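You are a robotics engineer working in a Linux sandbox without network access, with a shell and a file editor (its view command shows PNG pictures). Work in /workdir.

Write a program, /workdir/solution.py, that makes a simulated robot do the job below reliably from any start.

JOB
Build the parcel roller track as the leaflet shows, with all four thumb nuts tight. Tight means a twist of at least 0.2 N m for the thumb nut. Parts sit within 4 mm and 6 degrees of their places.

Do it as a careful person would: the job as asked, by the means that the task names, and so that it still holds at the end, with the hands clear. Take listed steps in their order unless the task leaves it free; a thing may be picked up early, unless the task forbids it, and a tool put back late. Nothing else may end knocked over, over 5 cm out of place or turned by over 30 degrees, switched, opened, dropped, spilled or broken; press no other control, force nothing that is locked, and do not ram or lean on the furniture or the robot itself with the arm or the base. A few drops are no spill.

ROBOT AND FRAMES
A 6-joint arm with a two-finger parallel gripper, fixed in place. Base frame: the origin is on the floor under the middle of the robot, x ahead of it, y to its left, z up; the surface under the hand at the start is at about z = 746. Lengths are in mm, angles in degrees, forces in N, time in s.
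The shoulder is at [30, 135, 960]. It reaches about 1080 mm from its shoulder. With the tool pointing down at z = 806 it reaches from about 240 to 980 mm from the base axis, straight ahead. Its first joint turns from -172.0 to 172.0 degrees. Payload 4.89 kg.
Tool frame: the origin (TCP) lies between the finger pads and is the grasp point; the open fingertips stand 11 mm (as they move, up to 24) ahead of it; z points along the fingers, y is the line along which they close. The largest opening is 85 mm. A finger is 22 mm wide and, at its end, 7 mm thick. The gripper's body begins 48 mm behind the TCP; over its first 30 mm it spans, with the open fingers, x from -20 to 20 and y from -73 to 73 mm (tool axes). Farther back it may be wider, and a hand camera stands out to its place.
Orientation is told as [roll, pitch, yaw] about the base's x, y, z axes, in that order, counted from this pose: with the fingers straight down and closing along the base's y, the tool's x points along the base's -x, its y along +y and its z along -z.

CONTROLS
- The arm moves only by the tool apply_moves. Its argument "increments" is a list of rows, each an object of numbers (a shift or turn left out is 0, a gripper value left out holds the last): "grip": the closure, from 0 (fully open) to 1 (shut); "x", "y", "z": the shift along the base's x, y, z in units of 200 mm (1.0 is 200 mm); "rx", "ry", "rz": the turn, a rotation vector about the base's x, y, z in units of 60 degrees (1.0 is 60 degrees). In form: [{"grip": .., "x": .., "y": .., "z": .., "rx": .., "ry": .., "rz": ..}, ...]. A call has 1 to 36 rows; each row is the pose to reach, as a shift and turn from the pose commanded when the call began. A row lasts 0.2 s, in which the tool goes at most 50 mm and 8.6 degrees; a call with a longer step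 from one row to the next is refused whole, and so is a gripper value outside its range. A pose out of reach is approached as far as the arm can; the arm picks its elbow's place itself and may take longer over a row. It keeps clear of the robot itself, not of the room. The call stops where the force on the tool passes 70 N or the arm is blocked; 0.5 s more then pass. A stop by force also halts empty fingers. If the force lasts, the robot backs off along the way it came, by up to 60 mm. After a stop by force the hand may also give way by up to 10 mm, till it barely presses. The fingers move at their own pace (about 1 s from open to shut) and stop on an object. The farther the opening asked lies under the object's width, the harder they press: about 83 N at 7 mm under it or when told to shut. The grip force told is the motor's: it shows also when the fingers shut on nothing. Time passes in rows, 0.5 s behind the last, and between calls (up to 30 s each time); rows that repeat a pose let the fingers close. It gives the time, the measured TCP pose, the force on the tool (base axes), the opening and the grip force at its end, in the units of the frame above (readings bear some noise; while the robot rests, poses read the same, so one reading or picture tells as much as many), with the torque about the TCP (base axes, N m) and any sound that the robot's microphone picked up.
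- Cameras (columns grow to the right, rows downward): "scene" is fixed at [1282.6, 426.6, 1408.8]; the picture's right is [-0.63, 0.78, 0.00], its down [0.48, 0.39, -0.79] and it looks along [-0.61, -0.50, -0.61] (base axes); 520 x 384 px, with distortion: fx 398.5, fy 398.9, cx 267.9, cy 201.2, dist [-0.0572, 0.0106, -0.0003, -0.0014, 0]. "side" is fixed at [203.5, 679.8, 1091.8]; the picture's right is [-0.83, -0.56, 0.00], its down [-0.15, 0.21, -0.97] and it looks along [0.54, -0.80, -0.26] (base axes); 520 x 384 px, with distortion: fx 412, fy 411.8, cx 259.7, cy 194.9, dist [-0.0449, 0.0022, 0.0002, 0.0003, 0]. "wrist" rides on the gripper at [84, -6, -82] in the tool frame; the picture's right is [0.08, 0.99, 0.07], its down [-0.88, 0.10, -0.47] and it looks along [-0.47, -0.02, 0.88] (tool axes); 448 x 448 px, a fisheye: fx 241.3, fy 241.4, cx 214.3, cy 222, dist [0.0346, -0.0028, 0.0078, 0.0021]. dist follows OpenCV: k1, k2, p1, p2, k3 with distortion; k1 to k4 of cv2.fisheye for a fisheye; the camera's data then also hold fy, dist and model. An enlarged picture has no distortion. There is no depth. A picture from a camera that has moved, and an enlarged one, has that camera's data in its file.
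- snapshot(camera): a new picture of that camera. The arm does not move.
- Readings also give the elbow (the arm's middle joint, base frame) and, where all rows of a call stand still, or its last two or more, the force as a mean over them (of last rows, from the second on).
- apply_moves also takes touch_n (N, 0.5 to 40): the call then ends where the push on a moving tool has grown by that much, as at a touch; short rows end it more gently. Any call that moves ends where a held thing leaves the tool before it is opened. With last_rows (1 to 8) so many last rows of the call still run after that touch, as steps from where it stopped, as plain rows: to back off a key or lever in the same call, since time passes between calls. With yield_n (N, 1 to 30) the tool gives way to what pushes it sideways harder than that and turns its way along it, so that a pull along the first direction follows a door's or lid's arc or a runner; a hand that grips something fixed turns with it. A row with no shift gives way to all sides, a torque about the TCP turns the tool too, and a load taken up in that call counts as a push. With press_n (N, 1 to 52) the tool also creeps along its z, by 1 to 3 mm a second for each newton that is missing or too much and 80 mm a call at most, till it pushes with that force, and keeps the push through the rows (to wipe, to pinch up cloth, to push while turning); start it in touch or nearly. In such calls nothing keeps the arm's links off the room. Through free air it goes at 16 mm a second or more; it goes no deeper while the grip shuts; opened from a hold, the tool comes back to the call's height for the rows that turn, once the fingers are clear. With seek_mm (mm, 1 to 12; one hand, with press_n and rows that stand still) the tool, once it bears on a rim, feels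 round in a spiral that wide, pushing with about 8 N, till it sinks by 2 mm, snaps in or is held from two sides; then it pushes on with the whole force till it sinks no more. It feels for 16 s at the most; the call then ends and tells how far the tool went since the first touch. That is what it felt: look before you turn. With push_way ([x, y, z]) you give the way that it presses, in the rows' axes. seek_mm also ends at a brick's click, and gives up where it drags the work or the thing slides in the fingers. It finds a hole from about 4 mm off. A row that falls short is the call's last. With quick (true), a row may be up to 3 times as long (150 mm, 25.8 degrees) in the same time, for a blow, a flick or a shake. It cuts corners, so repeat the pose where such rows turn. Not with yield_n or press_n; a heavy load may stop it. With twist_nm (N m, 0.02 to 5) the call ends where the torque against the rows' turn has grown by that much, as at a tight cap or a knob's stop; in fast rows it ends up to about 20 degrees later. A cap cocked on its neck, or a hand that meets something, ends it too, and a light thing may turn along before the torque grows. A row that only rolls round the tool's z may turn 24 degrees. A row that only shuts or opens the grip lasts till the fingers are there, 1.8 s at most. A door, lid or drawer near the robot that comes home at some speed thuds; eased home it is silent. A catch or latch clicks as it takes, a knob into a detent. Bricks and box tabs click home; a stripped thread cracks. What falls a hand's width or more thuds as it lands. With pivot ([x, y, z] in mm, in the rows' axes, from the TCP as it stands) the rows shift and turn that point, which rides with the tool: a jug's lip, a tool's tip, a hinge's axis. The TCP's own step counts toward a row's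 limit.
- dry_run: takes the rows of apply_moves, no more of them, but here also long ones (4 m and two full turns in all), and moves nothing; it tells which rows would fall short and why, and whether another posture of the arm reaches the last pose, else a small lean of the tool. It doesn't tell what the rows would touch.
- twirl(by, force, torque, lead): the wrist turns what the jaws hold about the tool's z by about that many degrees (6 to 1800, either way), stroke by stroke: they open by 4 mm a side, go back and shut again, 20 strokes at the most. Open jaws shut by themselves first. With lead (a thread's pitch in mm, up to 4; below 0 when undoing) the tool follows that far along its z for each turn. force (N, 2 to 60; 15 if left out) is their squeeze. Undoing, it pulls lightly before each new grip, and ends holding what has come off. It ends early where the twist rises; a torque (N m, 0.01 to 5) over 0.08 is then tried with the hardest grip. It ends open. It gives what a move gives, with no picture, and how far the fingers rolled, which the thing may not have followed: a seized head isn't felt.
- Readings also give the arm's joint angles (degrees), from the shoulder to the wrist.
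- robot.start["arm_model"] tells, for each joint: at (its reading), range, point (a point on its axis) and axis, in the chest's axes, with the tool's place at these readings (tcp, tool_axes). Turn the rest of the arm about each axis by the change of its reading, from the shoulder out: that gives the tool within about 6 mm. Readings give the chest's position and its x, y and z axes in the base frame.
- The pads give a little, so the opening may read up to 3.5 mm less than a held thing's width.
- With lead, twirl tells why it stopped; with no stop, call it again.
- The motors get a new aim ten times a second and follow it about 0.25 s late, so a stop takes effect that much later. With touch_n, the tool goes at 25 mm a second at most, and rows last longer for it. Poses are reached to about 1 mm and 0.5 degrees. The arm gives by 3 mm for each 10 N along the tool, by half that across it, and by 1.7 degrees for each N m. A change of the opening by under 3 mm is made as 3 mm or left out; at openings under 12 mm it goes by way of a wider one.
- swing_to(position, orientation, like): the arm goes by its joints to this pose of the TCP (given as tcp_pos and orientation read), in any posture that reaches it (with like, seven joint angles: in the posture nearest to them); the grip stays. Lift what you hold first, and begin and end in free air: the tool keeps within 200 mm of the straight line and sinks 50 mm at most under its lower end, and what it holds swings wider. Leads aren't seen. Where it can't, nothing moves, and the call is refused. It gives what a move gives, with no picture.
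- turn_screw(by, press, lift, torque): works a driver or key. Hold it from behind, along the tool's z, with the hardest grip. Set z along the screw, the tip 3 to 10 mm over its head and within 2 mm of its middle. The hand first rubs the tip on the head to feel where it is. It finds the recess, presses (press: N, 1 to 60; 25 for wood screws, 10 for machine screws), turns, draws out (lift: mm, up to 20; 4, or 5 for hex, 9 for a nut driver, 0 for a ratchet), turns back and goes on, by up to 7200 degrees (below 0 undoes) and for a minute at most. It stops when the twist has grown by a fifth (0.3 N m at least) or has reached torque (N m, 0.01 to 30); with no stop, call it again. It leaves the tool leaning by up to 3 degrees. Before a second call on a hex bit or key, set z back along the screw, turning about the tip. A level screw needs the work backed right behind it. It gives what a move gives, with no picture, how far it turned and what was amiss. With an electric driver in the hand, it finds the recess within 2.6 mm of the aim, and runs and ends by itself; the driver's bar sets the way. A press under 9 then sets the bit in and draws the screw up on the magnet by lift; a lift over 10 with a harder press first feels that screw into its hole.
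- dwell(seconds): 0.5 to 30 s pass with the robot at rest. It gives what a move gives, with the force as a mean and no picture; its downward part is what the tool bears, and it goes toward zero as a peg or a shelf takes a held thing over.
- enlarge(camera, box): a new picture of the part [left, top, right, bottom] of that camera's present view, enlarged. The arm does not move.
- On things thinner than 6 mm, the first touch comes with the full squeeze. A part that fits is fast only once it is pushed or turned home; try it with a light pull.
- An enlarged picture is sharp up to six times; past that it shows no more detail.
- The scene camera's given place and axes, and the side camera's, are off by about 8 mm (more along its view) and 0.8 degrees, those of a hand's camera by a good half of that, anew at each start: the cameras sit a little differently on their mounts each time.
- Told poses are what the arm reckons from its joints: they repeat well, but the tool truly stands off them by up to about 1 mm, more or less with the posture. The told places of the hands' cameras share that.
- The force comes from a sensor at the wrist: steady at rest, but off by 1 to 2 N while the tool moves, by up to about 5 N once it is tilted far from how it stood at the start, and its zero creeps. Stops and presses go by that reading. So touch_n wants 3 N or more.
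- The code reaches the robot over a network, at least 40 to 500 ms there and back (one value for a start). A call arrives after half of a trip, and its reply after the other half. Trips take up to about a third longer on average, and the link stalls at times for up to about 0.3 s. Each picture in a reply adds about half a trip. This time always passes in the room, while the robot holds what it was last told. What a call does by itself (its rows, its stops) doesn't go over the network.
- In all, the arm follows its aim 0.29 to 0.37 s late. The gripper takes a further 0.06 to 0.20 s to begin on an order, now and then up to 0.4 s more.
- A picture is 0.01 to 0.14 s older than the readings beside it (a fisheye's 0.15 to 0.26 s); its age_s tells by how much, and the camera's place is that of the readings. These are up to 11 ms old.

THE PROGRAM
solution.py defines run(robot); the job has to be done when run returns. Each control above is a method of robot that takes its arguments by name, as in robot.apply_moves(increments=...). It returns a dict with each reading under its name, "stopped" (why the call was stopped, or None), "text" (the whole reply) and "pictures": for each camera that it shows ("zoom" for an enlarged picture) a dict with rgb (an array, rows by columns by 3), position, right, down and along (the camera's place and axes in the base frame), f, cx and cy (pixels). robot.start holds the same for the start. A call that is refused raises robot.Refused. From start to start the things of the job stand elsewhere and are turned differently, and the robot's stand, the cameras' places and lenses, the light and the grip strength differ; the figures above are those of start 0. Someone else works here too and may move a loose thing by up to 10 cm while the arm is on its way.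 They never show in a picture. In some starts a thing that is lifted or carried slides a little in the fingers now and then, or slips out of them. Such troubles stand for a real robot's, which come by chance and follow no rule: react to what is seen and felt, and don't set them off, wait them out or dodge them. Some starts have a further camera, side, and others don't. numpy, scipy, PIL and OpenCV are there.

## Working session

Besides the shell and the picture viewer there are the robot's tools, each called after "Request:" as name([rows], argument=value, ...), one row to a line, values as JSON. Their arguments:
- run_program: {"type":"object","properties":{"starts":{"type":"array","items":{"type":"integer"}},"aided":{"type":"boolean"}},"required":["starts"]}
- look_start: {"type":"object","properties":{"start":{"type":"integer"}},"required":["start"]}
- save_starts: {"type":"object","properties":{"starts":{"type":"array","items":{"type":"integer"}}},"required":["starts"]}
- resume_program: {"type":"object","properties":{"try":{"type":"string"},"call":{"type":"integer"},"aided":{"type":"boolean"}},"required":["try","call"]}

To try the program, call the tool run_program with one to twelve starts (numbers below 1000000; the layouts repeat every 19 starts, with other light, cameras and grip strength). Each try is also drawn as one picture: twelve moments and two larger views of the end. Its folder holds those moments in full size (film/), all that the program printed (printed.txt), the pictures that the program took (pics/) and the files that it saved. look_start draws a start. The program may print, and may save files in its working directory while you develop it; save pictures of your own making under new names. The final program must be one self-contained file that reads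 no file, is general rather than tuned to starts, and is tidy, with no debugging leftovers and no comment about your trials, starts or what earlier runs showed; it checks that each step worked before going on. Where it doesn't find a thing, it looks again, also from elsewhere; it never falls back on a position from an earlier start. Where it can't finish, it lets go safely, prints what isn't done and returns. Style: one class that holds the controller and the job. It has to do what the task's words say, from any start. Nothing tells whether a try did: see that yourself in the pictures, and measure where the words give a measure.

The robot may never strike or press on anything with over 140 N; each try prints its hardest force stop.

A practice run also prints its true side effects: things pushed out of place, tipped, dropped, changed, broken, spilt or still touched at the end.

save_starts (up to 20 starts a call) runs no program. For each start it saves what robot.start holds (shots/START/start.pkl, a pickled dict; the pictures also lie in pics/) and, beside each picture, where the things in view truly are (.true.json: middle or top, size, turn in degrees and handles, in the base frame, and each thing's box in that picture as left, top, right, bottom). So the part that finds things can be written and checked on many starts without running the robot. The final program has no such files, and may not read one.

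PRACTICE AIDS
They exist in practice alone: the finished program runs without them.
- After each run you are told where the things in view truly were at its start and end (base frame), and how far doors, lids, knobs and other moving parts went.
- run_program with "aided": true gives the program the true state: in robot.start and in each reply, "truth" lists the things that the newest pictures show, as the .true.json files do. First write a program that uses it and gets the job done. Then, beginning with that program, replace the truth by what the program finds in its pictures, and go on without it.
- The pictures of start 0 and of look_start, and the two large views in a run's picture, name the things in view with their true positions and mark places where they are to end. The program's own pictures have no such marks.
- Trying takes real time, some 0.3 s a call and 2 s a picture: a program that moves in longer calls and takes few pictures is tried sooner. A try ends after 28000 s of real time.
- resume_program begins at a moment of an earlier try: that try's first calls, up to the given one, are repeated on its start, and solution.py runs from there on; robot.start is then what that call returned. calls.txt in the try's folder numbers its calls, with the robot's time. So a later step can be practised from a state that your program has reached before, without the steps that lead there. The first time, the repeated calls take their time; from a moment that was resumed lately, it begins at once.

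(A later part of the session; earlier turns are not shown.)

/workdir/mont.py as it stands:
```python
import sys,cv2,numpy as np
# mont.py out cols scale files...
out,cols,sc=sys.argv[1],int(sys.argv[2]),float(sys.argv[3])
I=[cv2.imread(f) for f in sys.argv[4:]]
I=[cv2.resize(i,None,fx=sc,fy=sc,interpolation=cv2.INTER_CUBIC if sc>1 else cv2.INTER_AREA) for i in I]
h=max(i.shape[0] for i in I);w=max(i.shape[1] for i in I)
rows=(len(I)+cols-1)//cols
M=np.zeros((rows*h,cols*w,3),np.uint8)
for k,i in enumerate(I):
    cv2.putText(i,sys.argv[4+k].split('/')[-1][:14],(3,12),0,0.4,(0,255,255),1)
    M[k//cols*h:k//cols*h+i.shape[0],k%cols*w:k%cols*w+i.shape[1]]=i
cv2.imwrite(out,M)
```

```bash
cd /workdir && cat src/b_find.py src/c_arm.py; cat drv_full.py devrun.py dev.py ctx.sh
```

```text
# ---------------------------------------------------------------- finding things

UPRIGHT, ON_SIDE = np.eye(3), turn(90 * X)
# How a thing can rest: its axes, its origin's height, the height of its clearest edges over the
# origin, and the turn about the vertical after which it looks the same (0: any turn).
RESTS = {
    "frame": [(UPRIGHT, 0, 7, 180)],
    "steel roller": [(UPRIGHT, 14, 0, 180)],
    "brake roller": [(UPRIGHT, 14, 0, 180)],
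    "end stop": [(UPRIGHT, 35, 35, 180), (ON_SIDE, 3, 3, 180)],
    "spacer": [(UPRIGHT, 24, 24, 0), (ON_SIDE, 9, 0, 180)],
    "guide rail": [(UPRIGHT, 5, 5, 180)],
    "thumb nut": [(UPRIGHT, 8, 8, 0), (ON_SIDE, 13.5, 0, 180)],
}
# The bounds of each part's colour under any light: logarithms of red over green, red over blue, and green.
TINTS = {
    "steel roller": ((-0.28, -0.5, 4.2), (0.28, 0.45, 9)),
    "brake roller": ((0.28, 0.55, 3.5), (9, 9, 9)),
    "end stop": ((0.45, 0.4, 0), (9, 9, 9)),
    "spacer": ((-0.25, -0.4, 3.6), (0.25, 0.5, 9)),
    "guide rail": ((-0.1, 0.5, 4), (0.45, 9, 9)),
    "thumb nut": ((-0.25, -0.4, 0), (0.25, 0.4, 4.8)),
}


def spot(views, model, rest, middle, half, count):
    """The likeliest places of a thing like model that rests on the level plane through middle, best first."""
    kind, size = model.kind, model.size
    axes, height, level, period = rest
    rows = edges_of(kind, axes.T @ (2000 * Z))
    rows = rows[~hidden_by(thing(kind, np.eye(4), 1.0, model.solids), rows[:, :3], axes.T @ (2000 * Z))]
    rows = rows[np.abs(rows[:, :3] @ axes[2] - level) < 15]
    rows = rows[np.unique(np.linspace(0, len(rows) - 1, 72).astype(int))]
    points, along, out = (rows[:, k:k + 3] @ axes[:2].T for k in (0, 3, 6))
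    normals = along[:, ::-1] * [1, -1]
    normals[(normals * out).sum(1) < 0] *= -1
    facing, looks = np.arctan2(normals[:, 1], normals[:, 0]), rows[:, 9].astype(int)
    radius = np.linalg.norm(points, axis=1).max() * size
    grain = max(0.8, radius / 45)
    colours, valid, places = plan_of(views, middle + (height + level) * size * Z, half, grain / 2)
    colours, valid, places = logs(cv2.GaussianBlur(colours, (0, 0), 1.0))[::2, ::2], valid[::2, ::2], places[::2, ::2]
    valid = cv2.erode(valid.astype(np.uint8), np.ones((7, 7), np.uint8))
    down, right = np.gradient(colours, axis=(0, 1))
    pad, n = int(radius / grain) + 2, len(colours)

    @lru_cache(maxsize=None)
    def response(look, sector):
        c, s = np.float32([np.cos(sector * np.pi / 12), np.sin(sector * np.pi / 12)])
        power = strength(c * right + s * down, look) - np.abs(strength(c * down - s * right, look))
        power = np.maximum(power - 0.004, 0) * valid
        power = (power / (power + 0.025)).astype(np.float32)
        return np.pad(0.7 * cv2.dilate(power, np.ones((3, 3), np.uint8)) + 0.3 * power, pad)

    best, best_yaw = np.zeros((n, n), np.float32), np.zeros((n, n))
    for yaw in np.arange(0, max(period, 1), np.degrees(2.2 * grain / radius)):
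        offsets = np.round(points @ turn(yaw * Z)[:2, :2].T * size / grain).astype(int) + pad
        sectors = np.round((facing + np.radians(yaw)) * 12 / np.pi).astype(int) % np.where(looks == ANY, 12, 24)
        score = np.zeros((n, n), np.float32)
        for (i, j), look, sector in zip(offsets, looks, sectors):
            score += response(look, sector)[j:j + n, i:i + n]
        best_yaw[score > best] = yaw
        best = np.maximum(best, score)
    found = []
    for _ in range(count):
        j, i = np.unravel_index(best.argmax(), best.shape)
        if best[j, i] < 0.22 * len(points):
            break
        found.append(thing(kind, pose(places[j, i] - level * size * Z, turn(best_yaw[j, i] * Z) @ axes), size, model.solids))
        found[-1].score = best[j, i] / len(points)
        cv2.circle(best, (int(i), int(j)), 12, 0, -1)
    return found


def has_its_colour(item, views):
    colours = []
    for view in views:
        pixels = project(view, core(item))
        colours += list(colours_at(view, pixels[None])[0][in_picture(view, pixels)])
    if not colours:
        return False
    red, green, blue = np.median(logs(np.array(colours)), 0)
    low, high = TINTS[item.kind]
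    return all(a < value < b for a, value, b in zip(low, (red - green, red - blue, green), high))


def squared(at, limit):
    """A pose set square to the vertical if it is so within limit; else None."""
    k = np.abs(at[2, :3]).argmax()
    error = np.degrees(np.cross(at[:3, k] * np.sign(at[2, k]), Z))
    return pose(at[:3, 3], turn(error) @ at[:3, :3]) if np.linalg.norm(error) < limit else None


def best_fit(item, guesses, views, slack, others, axes=np.eye(3)):
    """Gives a thing the pose that fits the views best, starting from each of several guesses."""
    tries = [fit(thing(item.kind, at, item.size, item.solids), views, slack, (6, 4, 2.5, 1.5), others, axes) for at in guesses]
    tries = sorted(tries, key=lambda each: -each.match)[:3]
    best = max((fit(each, views, slack, (2, 1, 0.6, 0.4), others, axes) for each in tries), key=lambda each: each.match)
    item.at, item.match = best.at, best.match


def pin_down(part, views, others):
    """Finds a part's exact pose in close views from several sides, however it lies."""
    guesses = [part.at]
    if part.kind == "thumb nut":
        guesses.append(part.at @ pose(5 * Z, turn(180 * X)))
    best_fit(part, guesses, views, (5, 5, 5, 2, 2, 5), others)
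    if part.match < 0.7:
        sight = unit(eye_of(views[-1])[:3, 3] - part.at[:3, 3])
        length = part.at[:3, np.argmax(part.solids[0][1])]
        across = unit(np.cross(Z, length)) if abs(length[2]) < 0.9 else part.at[:3, 2]
        guesses = [part.at] + [pose(at[:3, 3] + nearer * sight, turn(tilt * across) @ at[:3, :3]) for at, nearer, tilt
                               in product(guesses, (-12, 0, 12, 24), (-24, -16, -8, 0, 8, 16, 24))]
        best_fit(part, guesses, views, (8, 8, 8, 10, 10, 10), others)
    # Edges that lie close together can be taken for one another, which a small jolt puts right.
    for jolt in np.random.default_rng(0).normal(0, 2.5, (16, 2, 3)):
        if part.match < 0.85:
            trial = thing(part.kind, part.at @ pose(jolt[0], turn(jolt[1] * min(1, 50 / radius_of(part)))), part.size)
            if fit(trial, views, (5, 5, 5, 4, 4, 4), (3, 2, 1.5, 1, 0.6, 0.4), others).match > part.match:
                part.at, part.match = trial.at, trial.match
    square = squared(part.at, 1 if part.kind == "guide rail" else 3)
    if square is not None:
        part.at = square
        fit(part, views, (5, 5, 5, 0.01, 0.01, 5), (1, 0.6, 0.4), others)


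def shared_points(views):
    """Where the small marks lie that show in both of two views."""
    sift, rays, marks = cv2.SIFT_create(contrastThreshold=0.015), [], []
    for view in views:
        keys, looks = sift.detectAndCompute(cv2.normalize(view.rgb.mean(2), None, 0, 255, cv2.NORM_MINMAX, cv2.CV_8U), None)
        if len(keys) < 2:
            return np.zeros((0, 3))
        rays.append(unit(np.array([[*(key.pt - view.centre), view.f] for key in keys])) @ eye_of(view)[:3, :3].T)
        marks.append(looks)
    pairs = cv2.BFMatcher(crossCheck=True).match(*marks)
    a, b = rays[0][[pair.queryIdx for pair in pairs]], rays[1][[pair.trainIdx for pair in pairs]]
    eye, baseline = eye_of(views[0])[:3, 3], eye_of(views[1])[:3, 3] - eye_of(views[0])[:3, 3]
    across = np.cross(a, b)
    points = eye + a * ((np.cross(baseline, b) * across).sum(1) / ((across ** 2).sum(1) + 1e-12))[:, None]
    return points[np.abs(unit(across) @ baseline) < 3]


def leaflet_among(points, table):
    """The leaflet, an A3 board that leans back by 30 degrees, as a block with its stand; None if no such face is there."""
    points = points[np.abs(points[:, 2] - table - 140) < 115]
    most, leaflet = 15, None
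    for yaw in range(-60, 61, 2) if len(points) else ():
        axes = turn(yaw * Z) @ turn(30 * Y)
        depth, aside, _ = ((points - table * Z) @ axes).T
        on_face = max(np.abs(depth - depth[:, None]) < 6, key=sum)
        if on_face.sum() > most:
            most, (right, left) = on_face.sum(), np.percentile(aside[on_face], (2, 98))
            foot = turn(yaw * Z) @ [depth[on_face].mean() / axes[2, 2], (right + left) / 2, table]
            leaflet = thing("leaflet", pose(foot, axes), 1.0, [((100, 0, 155), (100, 230, 155), None)])
    return leaflet


# ---------------------------------------------------------------- arm and hand

WIDEST = 85.0
FINGERS_DOWN = np.diag([-1.0, 1.0, -1.0])
CAMERA_HOUSING = ((88, 0, -102), (24, 26, 17), None)


def tool_axes(yaw, pitch=0.0, roll=0.0):
    return Rotation.from_euler("xyz", [roll, pitch, yaw], degrees=True).as_matrix() @ FINGERS_DOWN


def fingertip(opening):
    """How far the fingertips stand ahead of the TCP."""
    return 24.3 - 57.2 + np.sqrt(57.2 ** 2 - (opening / 2 - 5.8) ** 2)


def hand(at, opening):
    """The gripper as a thing."""
    tip, gap = fingertip(opening), opening / 2
    solids = [((0, 0, -63), (20, 73, 15), None), ((0, 0, -190), (48, 48, 112), 2)]
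    # The pad, the knuckle behind it and the links: half width, thickness and reach toward the tip.
    for (half, thickness, end), side in product(((11, 7, tip), (7.5, 11, tip - 7.5), (7.5, 13.3, tip - 11.5),
                                                 (19.5, 16, tip - 38), (19.5, 32, tip - 43)), (-1, 1)):
        solids.append(((0, side * (gap + thickness / 2), (end - 48) / 2), (half, thickness / 2, (end + 48) / 2), None))
    return thing("hand", at, 1.0, solids)


@lru_cache(maxsize=None)
def hand_skin(opening):
    return skin((*hand(np.eye(4), opening).solids, CAMERA_HOUSING))


def arm_pose(model, joints):
    """The tool's pose in the chest's frame at these joint angles, and its Jacobian (per degree)."""
    chain, points, axes = np.eye(4), [], []
    for angle, point, axis in zip(joints - model["at"], np.array(model["point"]), np.array(model["axis"])):
        points.append(carry(chain, point))
        axes.append(chain[:3, :3] @ axis)
        spin = turn(angle * axis)
        chain = chain @ pose(point - spin @ point, spin)
    tool = chain @ pose(model["tcp"], np.array(model["tool_axes"]).T)
    return tool, np.vstack([np.radians(np.cross(axes, tool[:3, 3] - np.array(points))).T, np.array(axes).T])


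def arm_joints(model, goal):
    """Joint angles, elbow up, for a pose in the chest's frame; None where it is out of reach."""
    joints = np.array(model["at"], float)
    joints[0] += heading(goal[:3, 3]) - heading(model["tcp"])
    tool, _ = arm_pose(model, joints)
    joints[-1] += heading(tool[:3, :3].T @ goal[:3, 0])
    for _ in range(30):
        tool, jacobian = arm_pose(model, joints)
        miss = np.r_[goal[:3, 3] - tool[:3, 3], turn_vector(goal[:3, :3] @ tool[:3, :3].T)]
        if np.abs(miss).max() < 0.2:
            joints[-1] = wrapped(joints[-1])
            return joints
        step = jacobian.T @ np.linalg.solve(jacobian @ jacobian.T + 0.02 * np.eye(6), miss)
        joints += step * min(1, 20 / np.abs(step).max())
    return None
import sys; sys.path.insert(0,'/workdir')
from devrun import *
def run(robot):
    b=TrackBuilder(Proxy(robot)); instrument(b)
    try: b.build()
    except Exception as e:
        log(traceback.format_exc()); print('ended:',repr(e))
    save(b,'end')
"""dev wrapper: logs calls and fits, saves the builder's state after each stage"""
import sys,os,pickle,traceback; sys.path.insert(0,'/workdir')
import dev
from dev import *
LOG=open('log.txt','a')
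def log(*a): print(*a,file=LOG,flush=True)
def r(v,n=1): return np.round(np.array(v,float),n).tolist()
class Proxy:
    def __init__(s,robot,n=0): s._r=robot; s.start=robot.start; s.Refused=robot.Refused; s.n=n
    def __getattr__(s,name):
        f=getattr(s._r,name)
        def call(**k):
            try: rep=f(**k)
            except s._r.Refused as e:
                log('REFUSED',name,e); raise
            s.n+=1
            who='<'.join(fr.name for fr in traceback.extract_stack()[-2:-7:-1] if fr.name not in('send','move','wrap','run','persist','put_in','build','<module>','_run_code'))
            if 'tcp_pos' in rep:
                o={a:b for a,b in k.items() if a!='increments'}
                inc=k.get('increments'); 
                d=f"{len(inc)}r d{r([200*inc[-1].get(a,0) for a in 'xyz'])}" if inc else name
                log(f"#{s.n} t{rep['t']:.0f} {who} {d} {o or ''} p{r(rep['tcp_pos'])} o{r(rep['orientation'])} F{r(rep['ft_force'])} T{r(rep['wrist_torque'],2)} w{rep['gripper_width']} g{rep['grasp_force']}",(rep['stopped'] or '').replace('the force on the tool changed by as much as was asked; the commanded pose now lies on the row\'s line, as far along as the tool got','TOUCH'))
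                extra={a:b for a,b in rep.items() if a not in KNOWN and not a.startswith('stopped')}
                if extra: log('   extra',extra)
                if name!='apply_moves' or 'press_n' in k: log('   text',[l for l in rep['text'].split('\n') if l.split(':')[0] not in KNOWN])
            return rep
        return call
KNOWN={'t','tcp_pos','orientation','ft_force','mean force','wrist_torque','gripper_width','grasp_force','joint angles','elbow',"joints allow a turn about the tool's z of",'chest position','chest axes','stopped','text','truth','pictures'}
_fit=dev.fit; _best=dev.best_fit; NF=[0]; QUIET=[0]
def report(tag,item,before,views,others,ax,pic=True):
    if QUIET[0]: return
    NF[0]+=1
    log(f"   {tag}{NF[0]} {item.kind} m{item.match:.2f} sc{getattr(item,'score',0):.2f} at{r(item.at[:3,3])} d{r((item.at[:3,3]-before[:3,3])@ax,2)} a{r(turn_vector(item.at[:3,:3]@before[:3,:3].T)@ax)}")
    if pic:
        os.makedirs('ov',exist_ok=True)
        cv2.imwrite(f'ov/{NF[0]:03d}.jpg',np.hstack([overlay(v,[item],others,sc=1.5) for v in views[:2]]),[1,85])
def fit(item,views,slack,reaches=(3,1.5,.8,.5),others=(),axes=np.eye(3),**k):
    before=item.at.copy(); _fit(item,views,slack,reaches,others,axes,**k); who=[f.name for f in traceback.extract_stack()[-4:-1] if f.name[0]!='<'][-1]
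    if who!='best_fit': report('fit:'+who,item,before,views,others,axes,who not in('scan','examine') and item.match<.8)
    return item
def best_fit(item,guesses,views,slack,others,axes=np.eye(3)):
    before=item.at.copy(); _best(item,guesses,views,slack,others,axes)
    report(f'best/{len(guesses)}:'+traceback.extract_stack()[-2].name,item,before,views,others,axes,len(guesses)>2 or item.match<.7)
dev.fit=fit; dev.best_fit=best_fit
def both(*a): print(*a); log('PRINT',*a)
dev.print=both
def save(b,name):
    rb=b.robot; b.robot=None; pickle.dump((b.__dict__,rb.n),open(f'state_{name}.pkl','wb')); b.robot=rb; log('=== saved',name,'call',rb.n)
def load(robot,path):
    d,n=pickle.load(open(path,'rb')); b=TrackBuilder.__new__(TrackBuilder); b.__dict__.update(d); b.robot=Proxy(robot,n); b.take(robot.start) if 'tcp_pos' in robot.start else None
    return b
def pack(views):
    return [Record(**{**v.__dict__,'rgb':cv2.imencode('.jpg',v.rgb.round().astype(np.uint8),[1,97])[1]}) for v in views]
_pin=dev.pin_down
def pin_down(part,views,others):
    before=part.at.copy(); QUIET[0]+=1; _pin(part,views,others); QUIET[0]-=1
    report('pin',part,before,views,others,np.eye(3),part.match<.85)
    if part.match<.85: os.makedirs('cases',exist_ok=True); pickle.dump((part,before,pack(views),others),open(f'cases/{NF[0]:03d}.pkl','wb'))
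dev.pin_down=pin_down
def instrument(b):
    """log steps and save the state before each one"""
    cls=TrackBuilder; co=cls.persist
    def persist(self,tries,action,*a):
        k=self.steps.index(a[0]) if a else ''; save(self,f'{k}{action.__name__[0]}'); log('STEP',k,action.__name__,*a)
        res=co(self,tries,action,*a)
        if action.__name__=='find_leaflet': log('LEAFLET',[(r(f.at[:3,3]),round(heading(f.at[:3,0])),round(distance_to(f,outline(self.frame)).min())) for f in self.fixtures])
        return res
    cls.persist=persist
import json,glob,sys,time
import numpy as np,cv2
np.set_printoptions(precision=2,suppress=True,linewidth=170)
for f in sorted(glob.glob('/workdir/src/[a-y]_*.py')): exec(compile(open(f).read(),f,'exec'))
def loadpic(f):
    j=json.load(open(f[:-4]+'.json')); j['rgb']=cv2.imread(f)[:,:,::-1]; return j
def overlay(view,items,others=(),sc=2,reach=0.5):
    im=cv2.resize((255*(np.clip(view.rgb,0,255)/255)**0.75).astype(np.uint8)[:,:,::-1],None,fx=sc,fy=sc,interpolation=cv2.INTER_CUBIC)
    for it in items:
        P,_,m,g=edge_misses(it,view,[o for o in others if o is not it],reach)
        for u,mm,gg in zip(project(view,P),m,g):
            ok=abs(mm)<2.5*np.hypot(.4*gg,.12)
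            cv2.circle(im,tuple(int(round(x)) for x in (u+.5)*sc-.5),1,(0,255,0) if ok else (0,0,255),-1)
    return im
def sheet(ims,cols,name='/workdir/pics/m.png'):
    h=max(i.shape[0] for i in ims);w=max(i.shape[1] for i in ims); rows=(len(ims)+cols-1)//cols
    M=np.zeros((rows*h,cols*w,3),np.uint8)
    for k,i in enumerate(ims): M[k//cols*h:k//cols*h+i.shape[0],k%cols*w:k%cols*w+i.shape[1]]=i
    cv2.imwrite(name,M)
def truth(start):
    th={}
    for s in (start%19,start%19+19):
        for c in ['scene','wrist','side']:
            for t in json.load(open(f'/workdir/shots/{s}/pics/000_{c}.true.json'))['things']:
                if not any(o['name']==t['name'] and np.linalg.norm(np.array(o['centre'])-t['centre'])<15 for o in th.values()): th[len(th)]=t
    return list(th.values())
import pickle
RUNS=sorted(glob.glob('/workdir/runs/00[89]_start*'),key=lambda r:int(r.split('start')[-1])%19)
def dataset(run,seat):
    D,mount=pickle.load(open(run+'/data.pkl','rb'))
    return {k:[view_of(loadpic(run+'/'+f),seat,hand(t,o)) for t,o,f in v] for k,v in D.items()}
def case(f):
    part,before,views,others=pickle.load(open(f,'rb'))
    for v in views: v.rgb=cv2.imdecode(v.rgb,1).astype(np.float32)
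    return part,before,views,others
#!/bin/sh
# ctx.sh run pattern nth before after
n=$(grep -n "$2" runs/$1/log.txt | sed -n "$3p" | cut -d: -f1)
sed -n "$((n-$4)),$((n+$5))p" runs/$1/log.txt | sed -e 's/ T\[[^]]*\]//' -e 's/ g[0-9.]* / /' -e 's/, /,/g' -e 's/go<travel</gt</' | cut -c1-170
```

```bash
cd /workdir && ls runs | tail -12; grep -n "PRINT\|^STEP" runs/019_start0/log.txt | cut -c1-110 | awk '{printf "%s; ", $0}' | fold -w 200
```

```text
016_start15
017_start0
017_start10
017_start18
017_start7
017_start9
018_start7
019_start0
019_start10
019_start18
019_start7
019_start9
2:STEP  find_frame; 16:STEP  find_leaflet; 21:STEP 0 put_in ('steel roller', (-165.0, 0, 34), 90); 54:STEP 1 put_in ('steel roller', (-123.0, 0, 34), 90); 77:STEP 2 put_in ('steel roller', (-81.0, 0, 
34), 90); 100:STEP 3 put_in ('steel roller', (-39.0, 0, 34), 90); 123:STEP 4 put_in ('steel roller', (3.0, 0, 34), 90); 146:STEP 5 put_in ('steel roller', (45.0, 0, 34), 90); 187:STEP 6 put_in ('steel
 roller', (129.0, 0, 34), 90); 210:STEP 7 put_in ('brake roller', (87.0, 0, 34), 90); 234:STEP 8 put_in ('end stop', (168.0, 0, 49), 90); 251:PRINT Setback: the end stop isn't where it was seen.; 275:
STEP 9 put_in ('spacer', (-115, -80, 32), 0); 297:STEP 10 put_in ('spacer', (115, -80, 32), 0); 319:STEP 11 put_in ('spacer', (-115, 80, 32), 0); 341:STEP 12 put_in ('spacer', (115, 80, 32), 0); 363:S
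TEP 13 put_in ('guide rail', (0, -80, 61), 0); 389:STEP 14 put_in ('guide rail', (0, 80, 61), 0); 412:STEP 15 put_in ('thumb nut', (-115, -80, 74), 0); 434:STEP 15 tighten ('thumb nut', (-115, -80, 74
), 0); 527:STEP 16 put_in ('thumb nut', (115, -80, 74), 0); 549:STEP 16 tighten ('thumb nut', (115, -80, 74), 0); 642:STEP 17 put_in ('thumb nut', (-115, 80, 74), 0); 653:PRINT Setback: the thumb nut 
isn't between the fingers.; 658:PRINT Setback: the thumb nut isn't where it was seen.; 684:STEP 17 tighten ('thumb nut', (-115, 80, 74), 0); 779:STEP 18 put_in ('thumb nut', (115, 80, 74), 0); 788:PRI
NT Setback: the fingers met something beside the thumb nut.; 797:PRINT Setback: the fingers met something beside the thumb nut.; 806:PRINT Setback: the fingers met something beside the thumb nut.; 815
:PRINT Setback: the fingers met something beside the thumb nut.; 824:PRINT Setback: the fingers met something beside the thumb nut.; 833:PRINT Setback: the fingers met something beside the thumb nut.;
 843:PRINT Setback: the fingers met something beside the thumb nut.; 852:PRINT Setback: the fingers met something beside the thumb nut.; 862:PRINT Setback: the fingers met something beside the thumb n
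ut.; 871:PRINT Setback: the fingers met something beside the thumb nut.; 882:PRINT Setback: the fingers met something beside the thumb nut.; 904:STEP 18 tighten ('thumb nut', (115, 80, 74), 0); 997:ST
EP  inspect; 1076:STEP  withdraw; 1078:PRINT Not done: 1 x steel roller.; 
```

```bash
cd /workdir && ./ctx.sh 019_start0 "isn't between" 1 22 40
```

```text
#577 t1286 turn_home<tighten 1r d[0.0,0.0,0.0]  p[772.5,-2.6,839.4] o[0.0,-0.2,52.5] F[0.5,-0.5,1.9] w27.2 
#578 t1287 turn_home<tighten 1r d[0.0,0.0,0.0]  p[772.5,-2.6,839.2] o[0.0,-0.2,48.5] F[3.4,-2.8,0.4] w27.2 
#579 t1289 turn_home<tighten 1r d[0.0,0.0,0.0]  p[772.5,-2.6,839.1] o[-0.1,-0.2,44.7] F[2.9,-3.2,0.1] w27.2 
#580 t1290 turn_home<tighten 1r d[0.0,0.0,0.0]  p[772.6,-2.4,839.2] o[-0.1,-0.2,40.6] F[2.3,0.3,0.4] w27.2 
#581 t1292 turn_home<tighten 1r d[0.0,0.0,0.0]  p[772.7,-2.4,839.3] o[0.0,-0.1,36.5] F[1.0,-2.8,0.5] w26.8 
#582 t1293 turn_home<tighten 1r d[0.0,0.0,0.0]  p[772.7,-2.4,839.4] o[0.0,-0.1,33.0] F[1.7,-2.9,0.1] w26.8 
#583 t1294 turn_home<tighten 1r d[0.0,0.0,0.0]  p[772.7,-2.4,839.3] o[-0.1,-0.1,29.2] F[0.7,-3.1,0.0] w26.8 
#584 t1296 grip<tighten 2r d[0.0,0.0,0.0]  p[772.6,-2.6,839.7] o[-0.1,-0.1,27.9] F[0.6,-0.2,0.2] w33.5 
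#585 t1298 go<tighten 6r d[0.0,0.0,64.0]  p[772.7,-2.6,903.6] o[0.2,-0.1,27.9] F[0.9,-0.5,0.3] w33.5 
#586 t1300 roll_to<tighten 2r d[0.0,0.0,0.0]  p[772.6,-2.5,903.4] o[0.2,-0.1,-11.3] F[0.7,0.0,0.4] w33.5 
=== saved 17p call 586
STEP 17 put_in ('thumb nut',(-115,80,74),0)
#587 t1305 gt<look_from 15r d[-122.1,-470.1,-7.4]  p[650.5,-472.7,896.3] o[-19.9,-0.1,-14.3] F[1.0,-0.3,1.0] w85.2 
#589 t1308 gt<examine 6r d[-64.4,-40.3,-24.3]  p[586.5,-512.7,871.6] o[-0.2,-0.1,-14.7] F[0.8,-0.3,0.4] w85.2 
   pin144 thumb nut m0.98 sc0.86 at[586.6,-513.3,760.8] d[0.56,-0.39,0.5] a[0.0,0.0,0.0]
   fit:examine145 thumb nut m0.98 sc0.00 at[586.6,-513.3,760.8] d[-0.01,0.01,-0.03] a[0.0,0.0,0.0]
#591 t1311 gt<reach_for 4r d[0.4,-0.5,-0.2]  p[586.6,-512.7,871.6] o[0.0,-0.2,-14.7] F[0.6,-0.3,0.6] w32.8 
#592 t1313 go<settle<reach_for 4r d[-0.0,-0.2,-29.8]  p[586.8,-513.1,841.8] o[0.1,-0.1,-14.7] F[0.8,-0.1,0.5] w32.8 
#593 t1317 feel<reach_for<fetch 14r d[-0.1,-0.1,-61.6] {'touch_n': 5} p[586.7,-513.4,780.3] o[0.1,-0.1,-14.7] F[0.8,-0.1,0.2] w32.8 
#594 t1319 grip<fetch 2r d[0.0,0.0,0.0]  p[586.8,-513.4,780.4] o[0.1,-0.1,-14.7] F[0.6,-0.3,0.3] w0.0 
#595 t1321 grip<fetch 2r d[0.0,0.0,0.0]  p[586.8,-513.4,780.4] o[0.1,-0.1,-14.7] F[0.6,-0.2,0.6] w32.8 
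#596 t1323 go<fetch 5r d[-0.0,-0.0,61.5]  p[586.8,-513.6,842.2] o[0.1,-0.1,-14.7] F[0.7,-0.6,0.2] w32.8 
PRINT Setback: the thumb nut isn't between the fingers.
#597 t1326 gt<look_from 7r d[64.3,40.4,53.8]  p[650.8,-472.8,895.8] o[-19.9,0.2,-14.8] F[1.1,-0.4,0.3] w85.2 
#599 t1329 gt<examine 6r d[-64.3,-40.3,-24.5]  p[586.5,-513.6,871.3] o[-0.1,0.0,-15.2] F[1.2,-0.6,0.4] w85.2 
   pin146 thumb nut m0.22 sc0.86 at[585.6,-513.8,766.9] d[-0.94,-0.51,6.17] a[178.9,0.1,-14.7]
   fit:examine147 thumb nut m0.30 sc0.00 at[585.6,-513.8,767.0] d[-0.01,0.01,0.01] a[-0.0,0.0,0.0]
PRINT Setback: the thumb nut isn't where it was seen.
#601 t1335 gt<look_from 7r d[71.6,6.2,140.9]  p[657.8,-507.4,1012.1] o[0.1,8.0,0.2] F[1.1,-0.7,0.5] w85.2 
   fit:scan148 thumb nut m0.65 sc0.88 at[646.6,-533.3,760.5] d[0.48,-0.35,0.25] a[0.0,0.0,0.0]
#606 t1347 gt<look_from 16r d[-45.2,-26.0,-116.8]  p[612.7,-533.5,895.3] o[-19.8,-0.1,-59.8] F[1.1,-0.6,1.5] w85.2 
#608 t1350 gt<examine 6r d[-74.0,17.2,-24.2]  p[539.7,-516.1,871.5] o[-0.2,-0.1,-60.3] F[1.1,-0.3,0.2] w85.2 
   pin149 thumb nut m0.96 sc0.88 at[539.4,-516.4,762.0] d[0.57,-0.3,1.34] a[0.0,0.0,0.0]
   fit:examine150 thumb nut m0.99 sc0.00 at[539.4,-516.6,762.0] d[0.0,-0.12,0.04] a[0.0,-0.0,-0.0]
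#610 t1353 gt<reach_for 4r d[0.3,-0.3,-0.1]  p[539.7,-516.2,871.4] o[-0.2,-0.1,-59.9] F[1.1,-0.6,0.5] w32.8 
#611 t1355 go<settle<reach_for 4r d[-0.1,-0.1,-29.8]  p[539.5,-516.2,841.0] o[0.3,0.1,-59.9] F[0.4,-0.3,1.2] w32.8 
#612 t1359 feel<reach_for<fetch 14r d[-0.0,-0.1,-60.2] {'touch_n': 5} p[539.2,-516.9,781.4] o[0.3,0.1,-59.9] F[0.7,-0.5,0.7] w32.8 
#613 t1361 grip<fetch 2r d[0.0,0.0,0.0]  p[539.2,-516.8,781.5] o[-0.2,0.0,-59.9] F[0.4,-0.5,0.9] w27.6 
#614 t1364 go<fetch 7r d[-0.0,-0.0,60.3]  p[539.2,-516.7,841.5] o[-0.2,0.0,-59.9] F[0.7,-0.3,0.4] w27.6 
#615 t1367 gt<insert 11r d[76.1,277.5,39.2]  p[615.3,-239.0,880.1] o[0.0,0.0,-28.8] F[0.3,-0.6,0.4] w26.4 
   fit:sight_held151 thumb nut m0.99 sc0.00 at[615.8,-239.2,861.2] d[-0.55,0.02,-0.22] a[0.0,-0.1,-0.0]
   fit:sight_frame152 frame m0.90 sc0.00 at[694.3,-121.0,745.2] d[0.39,-0.25,0.01] a[-0.0,-0.0,0.0]
#618 t1371 go<insert 5r d[0.0,-0.1,-25.1]  p[615.1,-239.2,855.3] o[0.0,0.0,-28.8] F[0.7,-0.6,0.7] w26.0 
#619 t1373 go<settle<insert 4r d[0.1,0.0,0.0]  p[615.1,-239.2,855.3] o[0.0,0.0,-28.8] F[0.8,-0.2,0.6] w26.0 
#620 t1375 feel<insert 6r d[0.1,0.0,-8.0] {'touch_n': 4} p[615.8,-239.4,850.9] o[0.0,-0.2,-28.8] F[1.9,-0.8,-0.5] w26.0 stopped in row 6: TOUCH
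#621 t1393 insert 2r d[0.0,0.0,0.0] {'press_n': 6,'seek_mm': 3,'push_way': [0,0,-1]} p[615.5,-239.3,845.3] o[0.2,-0.6,-29.0] F[-9.6,1.8,7.7] w26.4 
   extra {'the tool went since the first touch': [-0.1,0.0,0.0]}
   text ['the tool went since the first touch: [-0.1,0.0,0.0]']
#622 t1395 grip<let_go 2r d[0.0,0.0,0.0]  p[615.5,-239.3,845.3] o[0.2,-0.5,-29.0] F[0.8,-0.1,0.4] w32.8 
#623 t1398 go<let_go 6r d[0.0,0.0,60.0]  p[618.3,-239.4,901.9] o[0.2,-0.5,-29.0] F[0.7,0.0,-0.1] w32.8 
   fit:sight_frame153 frame m0.95 sc0.00 at[694.0,-121.0,745.2] d[-0.35,0.04,0.01] a[-0.0,-0.0,-0.1]
   fit:is_seated154 thumb nut m0.89 sc0.00 at[616.4,-239.5,825.7] d[1.06,-0.42,0.13] a[-0.0,-0.0,0.0]
=== saved 17t call 625
STEP 17 tighten ('thumb nut',(-115,80,74),0)
   fit:sight_frame155 frame m0.92 sc0.00 at[694.0,-121.1,745.2] d[0.02,-0.09,0.01] a[-0.0,-0.0,-0.0]
#627 t1402 gt<reach_for 4r d[-1.0,0.0,-37.1]  p[616.7,-239.3,865.8] o[0.2,-0.6,-21.2] F[0.8,-0.2,1.2] w32.8 
#628 t1404 go<settle<reach_for 4r d[-0.4,0.0,-7.7]  p[616.8,-239.4,857.2] o[0.2,-0.6,-21.2] F[0.7,-0.1,0.6] w32.8 
#629 t1406 go<settle<reach_for 4r d[-0.4,0.1,1.4]  p[616.3,-240.1,858.6] o[0.4,-0.2,-21.2] F[0.7,0.2,0.8] w32.8 
#630 t1408 go<settle<reach_for 4r d[-0.3,0.3,1.0]  p[615.6,-239.2,859.9] o[0.0,0.1,-21.2] F[0.9,0.0,0.3] w32.8 
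#631 t1410 feel<reach_for<tighten 6r d[-0.1,0.0,-21.9] {'touch_n': 5} p[615.6,-239.3,838.1] o[0.0,0.1,-21.2] F[0.3,-0.2,0.7] w32.8 
#632 t1412 roll_to<tighten 7r d[0.0,0.0,0.0]  p[615.6,-239.2,838.2] o[0.1,0.0,121.8] F[0.3,-0.5,0.8] w32.8 
#633 t1414 grip<tighten 2r d[0.0,0.0,0.0]  p[615.5,-239.3,838.3] o[0.1,0.0,121.7] F[0.2,-0.6,1.1] w27.9 
#634 t1416 tighten 1r d[0.0,0.0,-1.5]  p[615.5,-239.3,838.3] o[0.1,0.0,121.7] F[-0.2,-0.2,5.6] w27.9 
```

```bash
cd /workdir && ./ctx.sh 019_start0 "met something" 1 9 120 | grep -v "look_from\|gt<" | cut -c1-150 | head -90
```

```text
STEP 18 put_in ('thumb nut',(115,80,74),0)
   pin156 thumb nut m1.00 sc0.88 at[647.0,-533.2,761.3] d[0.33,0.08,0.78] a[0.0,-0.0,0.0]
   fit:examine157 thumb nut m0.99 sc0.00 at[647.0,-533.2,761.2] d[0.05,-0.01,-0.1] a[0.0,-0.0,0.0]
#724 t1602 go<settle<reach_for 4r d[0.0,-0.1,-29.7]  p[646.8,-533.1,841.8] o[0.2,-0.1,-44.9] F[0.7,0.3,0.2] w32.4 
#725 t1606 feel<reach_for<fetch 14r d[0.1,-0.0,-61.1] {'touch_n': 5} p[647.3,-533.3,787.0] o[0.1,0.0,-44.9] F[0.8,0.0,1.4] w32.4 stopped in row 14: TO
#726 t1608 go<reach_for<fetch 5r d[0.0,-0.0,54.4]  p[647.2,-533.3,840.7] o[0.2,-0.1,-44.9] F[0.7,-0.5,0.0] w32.4 
PRINT Setback: the fingers met something beside the thumb nut.
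   pin158 thumb nut m0.96 sc0.88 at[647.0,-533.4,761.5] d[0.03,-0.27,0.18] a[-0.0,0.0,-0.0]
   fit:examine159 thumb nut m0.98 sc0.00 at[646.9,-533.4,761.3] d[-0.11,0.04,-0.2] a[-0.0,-0.0,-0.0]
#732 t1622 go<settle<reach_for 4r d[0.0,-0.0,-29.7]  p[647.2,-533.5,841.3] o[0.1,-0.2,-135.0] F[0.7,0.2,1.0] w32.8 
#733 t1625 feel<reach_for<fetch 14r d[-0.1,0.0,-60.8] {'touch_n': 5} p[647.4,-533.7,789.8] o[0.0,-0.2,-135.0] F[-0.2,0.1,0.2] w32.8 stopped in row 14:
#734 t1628 go<reach_for<fetch 5r d[-0.0,0.0,51.6]  p[647.7,-533.8,841.8] o[0.1,-0.2,-135.0] F[0.6,-0.1,0.5] w32.8 
PRINT Setback: the fingers met something beside the thumb nut.
   pin160 thumb nut m0.97 sc0.88 at[647.6,-533.9,761.9] d[0.58,-0.44,0.44] a[-0.0,-0.0,-0.0]
   fit:examine161 thumb nut m1.00 sc0.00 at[647.5,-533.8,761.7] d[-0.11,0.04,-0.23] a[0.0,-0.0,-0.0]
#740 t1644 go<settle<reach_for 4r d[-0.0,0.0,-29.7]  p[647.7,-533.8,841.5] o[0.1,-0.2,-44.9] F[1.0,-0.3,0.6] w32.8 
#741 t1648 feel<reach_for<fetch 14r d[-0.0,-0.0,-60.4] {'touch_n': 5} p[647.8,-533.9,786.9] o[0.0,-0.2,-44.9] F[0.8,0.0,1.6] w32.8 stopped in row 14: 
#742 t1650 go<reach_for<fetch 5r d[-0.0,-0.0,54.5]  p[648.0,-534.1,841.0] o[0.1,-0.2,-44.9] F[0.4,-0.2,0.7] w32.8 
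PRINT Setback: the fingers met something beside the thumb nut.
   pin162 thumb nut m0.99 sc0.88 at[647.7,-534.2,761.2] d[0.07,-0.37,-0.72] a[0.0,-0.0,0.0]
   fit:examine163 thumb nut m1.00 sc0.00 at[647.6,-534.2,761.1] d[-0.05,0.02,-0.05] a[0.0,-0.0,-0.0]
#748 t1666 go<settle<reach_for 4r d[0.0,-0.1,-29.7]  p[647.9,-534.0,841.9] o[-0.1,-0.2,-135.0] F[0.7,0.0,0.7] w32.8 
#749 t1669 feel<reach_for<fetch 14r d[-0.1,-0.1,-61.2] {'touch_n': 5} p[647.9,-534.0,790.0] o[-0.2,-0.2,-135.0] F[-0.2,0.7,0.4] w32.8 stopped in row 1
#750 t1671 go<reach_for<fetch 5r d[-0.0,-0.0,51.4]  p[647.2,-534.6,842.2] o[0.1,0.3,-135.0] F[0.2,0.0,0.2] w32.8 
PRINT Setback: the fingers met something beside the thumb nut.
   pin164 thumb nut m0.98 sc0.88 at[648.0,-534.3,761.0] d[0.32,-0.04,-0.23] a[-0.0,0.0,0.0]
   fit:examine165 thumb nut m0.97 sc0.00 at[648.0,-534.3,760.9] d[0.02,-0.01,-0.04] a[0.0,0.0,0.0]
#756 t1689 go<settle<reach_for 4r d[0.0,-0.1,-29.9]  p[648.0,-534.2,841.3] o[0.1,-0.1,-134.8] F[0.6,-0.2,1.2] w32.4 
#757 t1692 feel<reach_for<fetch 14r d[-0.0,-0.0,-61.3] {'touch_n': 5} p[648.2,-534.1,790.7] o[0.1,-0.1,-134.8] F[0.6,0.3,0.8] w32.4 stopped in row 13:
#758 t1695 go<reach_for<fetch 5r d[-0.0,-0.0,50.7]  p[648.1,-534.3,841.5] o[0.1,-0.1,-134.8] F[0.6,0.2,0.4] w32.4 
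PRINT Setback: the fingers met something beside the thumb nut.
   pin166 thumb nut m0.96 sc0.88 at[648.2,-534.2,761.6] d[0.22,0.08,0.62] a[-0.0,0.0,-0.0]
   fit:examine167 thumb nut m0.98 sc0.00 at[648.2,-534.3,761.4] d[-0.03,-0.09,-0.2] a[0.0,0.0,-0.0]
#764 t1711 go<settle<reach_for 4r d[-0.0,-0.0,-29.7]  p[648.3,-534.5,841.5] o[-0.1,0.0,-60.1] F[0.5,0.2,0.7] w32.4 
#765 t1715 feel<reach_for<fetch 14r d[-0.0,0.1,-60.7] {'touch_n': 5} p[648.5,-534.3,786.8] o[-0.1,0.0,-60.1] F[0.3,0.1,1.3] w32.8 stopped in row 14: T
#766 t1717 go<reach_for<fetch 5r d[-0.0,0.0,54.6]  p[648.6,-534.7,841.1] o[-0.1,0.0,-60.1] F[0.5,0.1,0.1] w32.4 
PRINT Setback: the fingers met something beside the thumb nut.
   pin168 thumb nut m0.96 sc0.88 at[648.2,-534.8,761.5] d[0.04,-0.56,-0.12] a[0.0,-0.0,0.0]
   fit:examine169 thumb nut m0.99 sc0.00 at[648.2,-534.7,761.3] d[-0.08,0.04,-0.12] a[-0.0,-0.0,-0.0]
#772 t1733 go<settle<reach_for 4r d[-0.1,-0.1,-29.6]  p[648.1,-535.6,841.5] o[0.0,0.1,-135.2] F[0.5,0.0,0.2] w32.8 
#773 t1735 go<settle<reach_for 4r d[0.0,0.3,-0.0]  p[647.6,-534.6,841.5] o[0.0,0.1,-134.7] F[0.4,0.1,0.8] w32.8 
#774 t1739 feel<reach_for<fetch 14r d[0.2,-0.0,-60.8] {'touch_n': 5} p[648.4,-536.0,790.7] o[0.0,0.1,-134.7] F[0.5,0.3,0.5] w32.8 stopped in row 13: T
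#775 t1741 go<reach_for<fetch 5r d[0.0,-0.0,50.7]  p[647.7,-534.9,841.1] o[0.0,0.1,-134.7] F[0.6,0.2,0.2] w32.8 
PRINT Setback: the fingers met something beside the thumb nut.
   pin170 thumb nut m0.97 sc0.88 at[649.0,-535.0,761.7] d[0.77,-0.22,0.29] a[0.0,0.0,0.0]
   fit:examine171 thumb nut m0.97 sc0.00 at[649.1,-535.2,761.6] d[0.12,-0.16,-0.14] a[0.0,0.0,0.0]
#781 t1761 go<settle<reach_for 4r d[-0.1,0.0,-29.7]  p[649.4,-535.3,841.4] o[0.1,0.2,-60.0] F[0.6,0.2,0.8] w32.8 
#782 t1764 feel<reach_for<fetch 14r d[-0.1,0.1,-60.5] {'touch_n': 5} p[649.9,-534.8,785.9] o[0.0,0.2,-60.0] F[0.8,-0.1,0.6] w32.8 stopped in row 14: T
#783 t1767 go<reach_for<fetch 5r d[-0.0,0.0,55.5]  p[649.6,-534.8,842.2] o[0.1,0.2,-60.0] F[0.6,-0.2,0.4] w32.8 
PRINT Setback: the fingers met something beside the thumb nut.
   pin172 thumb nut m0.97 sc0.88 at[648.5,-535.4,761.4] d[-0.49,-0.37,-0.37] a[0.0,-0.0,0.0]
   fit:examine173 thumb nut m0.98 sc0.00 at[648.4,-535.3,761.2] d[-0.1,0.02,-0.15] a[0.0,-0.0,-0.0]
#789 t1782 go<settle<reach_for 4r d[-0.2,-0.0,-29.8]  p[649.1,-535.2,841.7] o[0.2,0.0,-135.1] F[0.9,0.0,0.5] w32.8 
#790 t1784 go<settle<reach_for 4r d[-0.2,-0.0,-0.1]  p[649.0,-535.2,841.7] o[0.2,0.0,-135.1] F[0.9,0.1,0.6] w32.8 
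#791 t1788 feel<reach_for<fetch 14r d[-0.1,-0.0,-61.0] {'touch_n': 5} p[648.9,-536.0,790.5] o[-0.3,0.0,-134.6] F[0.3,-0.2,-0.1] w32.8 stopped in row 1
#792 t1790 go<reach_for<fetch 5r d[-0.0,-0.0,50.9]  p[648.5,-535.5,841.5] o[-0.3,0.0,-134.6] F[0.8,0.1,0.2] w32.8 
PRINT Setback: the fingers met something beside the thumb nut.
   pin174 thumb nut m0.90 sc0.88 at[649.2,-535.8,761.3] d[0.73,-0.42,-0.04] a[-0.0,-0.0,-0.0]
   fit:examine175 thumb nut m0.98 sc0.00 at[649.4,-535.9,761.2] d[0.17,-0.17,-0.11] a[-0.0,0.0,-0.0]
#798 t1808 go<settle<reach_for 4r d[-0.1,-0.1,-29.7]  p[649.1,-535.8,841.6] o[-0.2,0.0,-45.0] F[0.3,-0.4,0.8] w33.1 
#799 t1811 feel<reach_for<fetch 14r d[0.0,0.0,-61.0] {'touch_n': 5} p[649.0,-536.1,786.5] o[-0.3,0.0,-45.0] F[1.0,-0.1,1.2] w33.1 stopped in row 14: T
#800 t1814 go<reach_for<fetch 5r d[0.0,0.0,54.9]  p[649.0,-536.1,841.5] o[-0.2,0.0,-45.0] F[0.2,0.2,0.4] w33.1 
PRINT Setback: the fingers met something beside the thumb nut.
   pin176 thumb nut m0.81 sc0.88 at[649.0,-535.3,762.4] d[-0.19,0.52,1.06] a[0.0,0.0,0.0]
   fit:examine177 thumb nut m0.99 sc0.00 at[648.9,-535.2,762.0] d[-0.13,0.08,-0.37] a[0.0,-0.0,-0.0]
#806 t1832 go<settle<reach_for 4r d[-0.0,0.3,-29.6]  p[648.4,-535.0,841.5] o[-0.3,0.0,-135.1] F[1.2,-0.1,0.4] w33.1 
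#807 t1834 go<settle<reach_for 4r d[0.2,-0.1,-0.0]  p[648.4,-535.0,841.5] o[-0.3,0.0,-135.1] F[0.6,0.1,0.8] w33.1 
#808 t1836 go<settle<reach_for 4r d[0.2,-0.1,-0.0]  p[649.7,-535.0,841.4] o[0.1,0.0,-134.7] F[0.8,-0.1,0.9] w33.1 
#809 t1840 feel<reach_for<fetch 13r d[-0.2,-0.1,-59.8] {'touch_n': 5} p[649.1,-535.5,786.9] o[0.1,0.0,-134.7] F[-0.1,1.0,1.5] w33.1 stopped in row 13:
#810 t1842 go<reach_for<fetch 5r d[-0.0,-0.0,54.5]  p[649.1,-535.2,841.6] o[0.1,0.0,-134.7] F[0.5,-0.1,0.1] w33.1 
PRINT Setback: the fingers met something beside the thumb nut.
   pin178 thumb nut m0.96 sc0.88 at[649.6,-536.0,761.3] d[0.55,-0.7,-1.13] a[-0.0,-0.0,-0.0]
   fit:examine179 thumb nut m0.99 sc0.00 at[649.7,-536.1,761.1] d[0.08,-0.16,-0.19] a[0.0,0.0,0.0]
#816 t1860 go<settle<reach_for 4r d[-0.1,-0.0,-29.6]  p[653.1,-537.6,842.5] o[0.1,10.1,-29.9] F[0.3,-0.3,1.0] w32.8 
#817 t1864 feel<reach_for<fetch 14r d[-0.1,-0.0,-61.8] {'touch_n': 5} p[652.1,-537.8,780.9] o[0.1,10.1,-29.9] F[0.9,-0.4,1.0] w32.8 
#818 t1866 grip<fetch 2r d[0.0,0.0,0.0]  p[652.1,-537.8,781.1] o[0.1,10.1,-29.9] F[0.7,-0.1,1.1] w27.9 
#819 t1869 go<fetch 7r d[-0.0,-0.0,62.0]  p[652.4,-538.1,843.1] o[0.1,10.1,-29.9] F[0.4,0.1,0.2] w27.9 
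   fit:sight_held180 thumb nut m0.97 sc0.00 at[610.8,-6.5,861.5] d[-0.61,-0.06,0.27] a[0.0,-0.0,0.0]
   fit:sight_frame181 frame m0.92 sc0.00 at[693.3,-121.0,745.2] d[-0.72,0.02,0.0] a[0.0,0.0,-0.0]
#823 t1877 go<insert 5r d[-1.1,0.3,-24.7]  p[613.1,-6.8,856.6] o[0.2,9.9,-13.6] F[0.4,0.0,0.8] w27.9 
#824 t1879 go<settle<insert 4r d[-0.1,-0.0,0.0]  p[613.0,-6.8,856.5] o[-0.2,10.1,-14.1] F[1.0,0.2,1.1] w27.9 
#825 t1881 feel<insert 6r d[-0.1,-0.0,-8.0] {'touch_n': 4} p[613.2,-7.2,849.2] o[-0.1,10.0,-14.1] F[2.5,0.5,2.0] w27.9 
#826 t1883 feel<insert 2r d[0.0,0.0,-3.9] {'touch_n': 5} p[613.6,-6.9,847.0] o[-0.1,10.0,-14.0] F[1.7,-0.3,0.8] w27.9 stopped in row 2: TOUCH
#827 t1884 grip<let_go 2r d[0.0,0.0,0.0]  p[613.6,-6.9,847.0] o[-0.1,10.0,-14.0] F[0.6,-0.2,0.6] w32.4 
#828 t1886 go<let_go 6r d[0.0,0.0,60.0]  p[613.4,-6.9,907.0] o[-0.1,10.0,-14.0] F[1.2,0.0,0.9] w32.4 
   fit:sight_frame182 frame m0.96 sc0.00 at[693.2,-121.2,745.2] d[-0.0,-0.11,0.0] a[0.0,0.0,0.0]
   fit:is_seated183 thumb nut m0.91 sc0.00 at[610.8,-6.3,825.8] d[1.0,0.08,0.08] a[-0.0,0.0,0.0]
=== saved 18t call 830
STEP 18 tighten ('thumb nut',(115,80,74),0)
   fit:sight_frame184 frame m0.94 sc0.00 at[693.2,-121.1,745.2] d[-0.04,0.01,0.0] a[0.0,0.0,0.0]
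```

```bash
cd /workdir && ls runs/019_start0/pics | grep png | tr '\n' ' ' | fold -w 200; ls runs/019_start0 runs/019_start0/ov | tr '\n' ' '
```

```text
000_scene.png 000_side.png 000_wrist.png 002_zoom.png 005_zoom.png 006_zoom.png 008_zoom.png 010_zoom.png 013_zoom.png 014_zoom.png 017_zoom.png 018_zoom.png 020_zoom.png 022_zoom.png 025_zoom.png 026
_zoom.png 029_zoom.png 031_zoom.png 034_zoom.png 035_zoom.png 036_zoom.png 037_zoom.png 040_zoom.png 042_zoom.png 053_zoom.png 054_zoom.png 063_zoom.png 064_zoom.png 067_zoom.png 069_zoom.png 078_zoom
.png 079_zoom.png 088_zoom.png 089_zoom.png 092_zoom.png 094_zoom.png 1000_zoom.png 1002_zoom.png 1003_zoom.png 1005_zoom.png 1007_zoom.png 1009_zoom.png 1010_zoom.png 1012_zoom.png 1014_zoom.png 1016
_zoom.png 1017_zoom.png 1019_zoom.png 1021_zoom.png 1023_zoom.png 1024_zoom.png 1026_zoom.png 1028_zoom.png 1030_zoom.png 1031_zoom.png 1033_zoom.png 1034_zoom.png 1036_zoom.png 1037_zoom.png 103_zoom
.png 1040_zoom.png 1041_zoom.png 1043_zoom.png 1045_zoom.png 1047_zoom.png 1048_zoom.png 104_zoom.png 1050_zoom.png 1052_zoom.png 1054_zoom.png 1055_zoom.png 1057_zoom.png 1058_zoom.png 1060_zoom.png 
1061_zoom.png 1063_zoom.png 1064_zoom.png 112_zoom.png 113_zoom.png 116_zoom.png 118_zoom.png 126_zoom.png 127_zoom.png 135_zoom.png 136_zoom.png 139_zoom.png 141_zoom.png 149_zoom.png 150_zoom.png 15
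8_zoom.png 159_zoom.png 161_zoom.png 164_zoom.png 172_zoom.png 173_zoom.png 182_zoom.png 183_zoom.png 193_zoom.png 194_zoom.png 196_zoom.png 198_zoom.png 200_zoom.png 203_zoom.png 210_zoom.png 211_zoo
m.png 219_zoom.png 220_zoom.png 222_zoom.png 224_zoom.png 232_zoom.png 233_zoom.png 243_zoom.png 244_zoom.png 246_zoom.png 247_zoom.png 248_zoom.png 249_zoom.png 252_zoom.png 254_zoom.png 256_zoom.png
 257_zoom.png 258_zoom.png 259_zoom.png 261_zoom.png 263_zoom.png 271_zoom.png 272_zoom.png 279_zoom.png 280_zoom.png 283_zoom.png 285_zoom.png 292_zoom.png 293_zoom.png 301_zoom.png 302_zoom.png 304_
zoom.png 306_zoom.png 314_zoom.png 315_zoom.png 322_zoom.png 323_zoom.png 326_zoom.png 328_zoom.png 335_zoom.png 336_zoom.png 344_zoom.png 345_zoom.png 347_zoom.png 349_zoom.png 356_zoom.png 357_zoom.
png 365_zoom.png 366_zoom.png 368_zoom.png 370_zoom.png 379_zoom.png 380_zoom.png 388_zoom.png 389_zoom.png 392_zoom.png 394_zoom.png 402_zoom.png 403_zoom.png 410_zoom.png 411_zoom.png 414_zoom.png 4
16_zoom.png 423_zoom.png 424_zoom.png 431_zoom.png 432_zoom.png 433_zoom.png 529_zoom.png 531_zoom.png 538_zoom.png 540_zoom.png 547_zoom.png 548_zoom.png 549_zoom.png 644_zoom.png 646_zoom.png 654_zo
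om.png 656_zoom.png 658_zoom.png 659_zoom.png 660_zoom.png 661_zoom.png 663_zoom.png 665_zoom.png 673_zoom.png 674_zoom.png 681_zoom.png 682_zoom.png 683_zoom.png 780_zoom.png 782_zoom.png 788_zoom.pn
g 790_zoom.png 796_zoom.png 798_zoom.png 804_zoom.png 806_zoom.png 813_zoom.png 815_zoom.png 821_zoom.png 823_zoom.png 829_zoom.png 831_zoom.png 838_zoom.png 841_zoom.png 847_zoom.png 849_zoom.png 856
_zoom.png 858_zoom.png 864_zoom.png 866_zoom.png 875_zoom.png 877_zoom.png 884_zoom.png 885_zoom.png 892_zoom.png 893_zoom.png 894_zoom.png 988_zoom.png 989_zoom.png 991_zoom.png 993_zoom.png 995_zoom
.png 996_zoom.png 998_zoom.png runs/019_start0: calls.txt cases film film.png log.txt ov pics printed.txt solution.py state_0p.pkl state_10p.pkl state_11p.pkl state_12p.pkl state_13p.pkl state_14p.pkl state_15p.pkl state_15t.pkl state_16p.pkl state_16t.pkl state_17p.pkl state_17t.pkl state_18p.pkl state_18t.pkl state_1p.pkl state_2p.pkl state_3p.pkl state_4p.pkl state_5p.pkl state_6p.pkl state_7p.pkl state_8p.pkl state_9p.pkl state_end.pkl state_f.pkl state_i.pkl state_w.pkl  runs/019_start0/ov: 016.jpg 017.jpg 020.jpg 023.jpg 024.jpg 027.jpg 030.jpg 031.jpg 035.jpg 037.jpg 038.jpg 041.jpg 044.jpg 045.jpg 048.jpg 049.jpg 051.jpg 052.jpg 054.jpg 055.jpg 058.jpg 059.jpg 061.jpg 063.jpg 064.jpg 085.jpg 088.jpg 110.jpg 128.jpg 146.jpg 176.jpg 186.jpg 187.jpg 190.jpg 191.jpg 194.jpg 195.jpg 198.jpg 199.jpg 202.jpg 203.jpg 206.jpg 207.jpg 210.jpg 212.jpg 215.jpg 216.jpg 220.jpg 227.jpg 229.jpg 
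```

```bash
cd /workdir/runs/019_start0/pics && python /workdir/mont.py /workdir/pics/m.png 4 0.9 644_zoom.png 646_zoom.png 658_zoom.png 659_zoom.png 660_zoom.png 661_zoom.png 780_zoom.png 782_zoom.png
```

```text
(no output)
```

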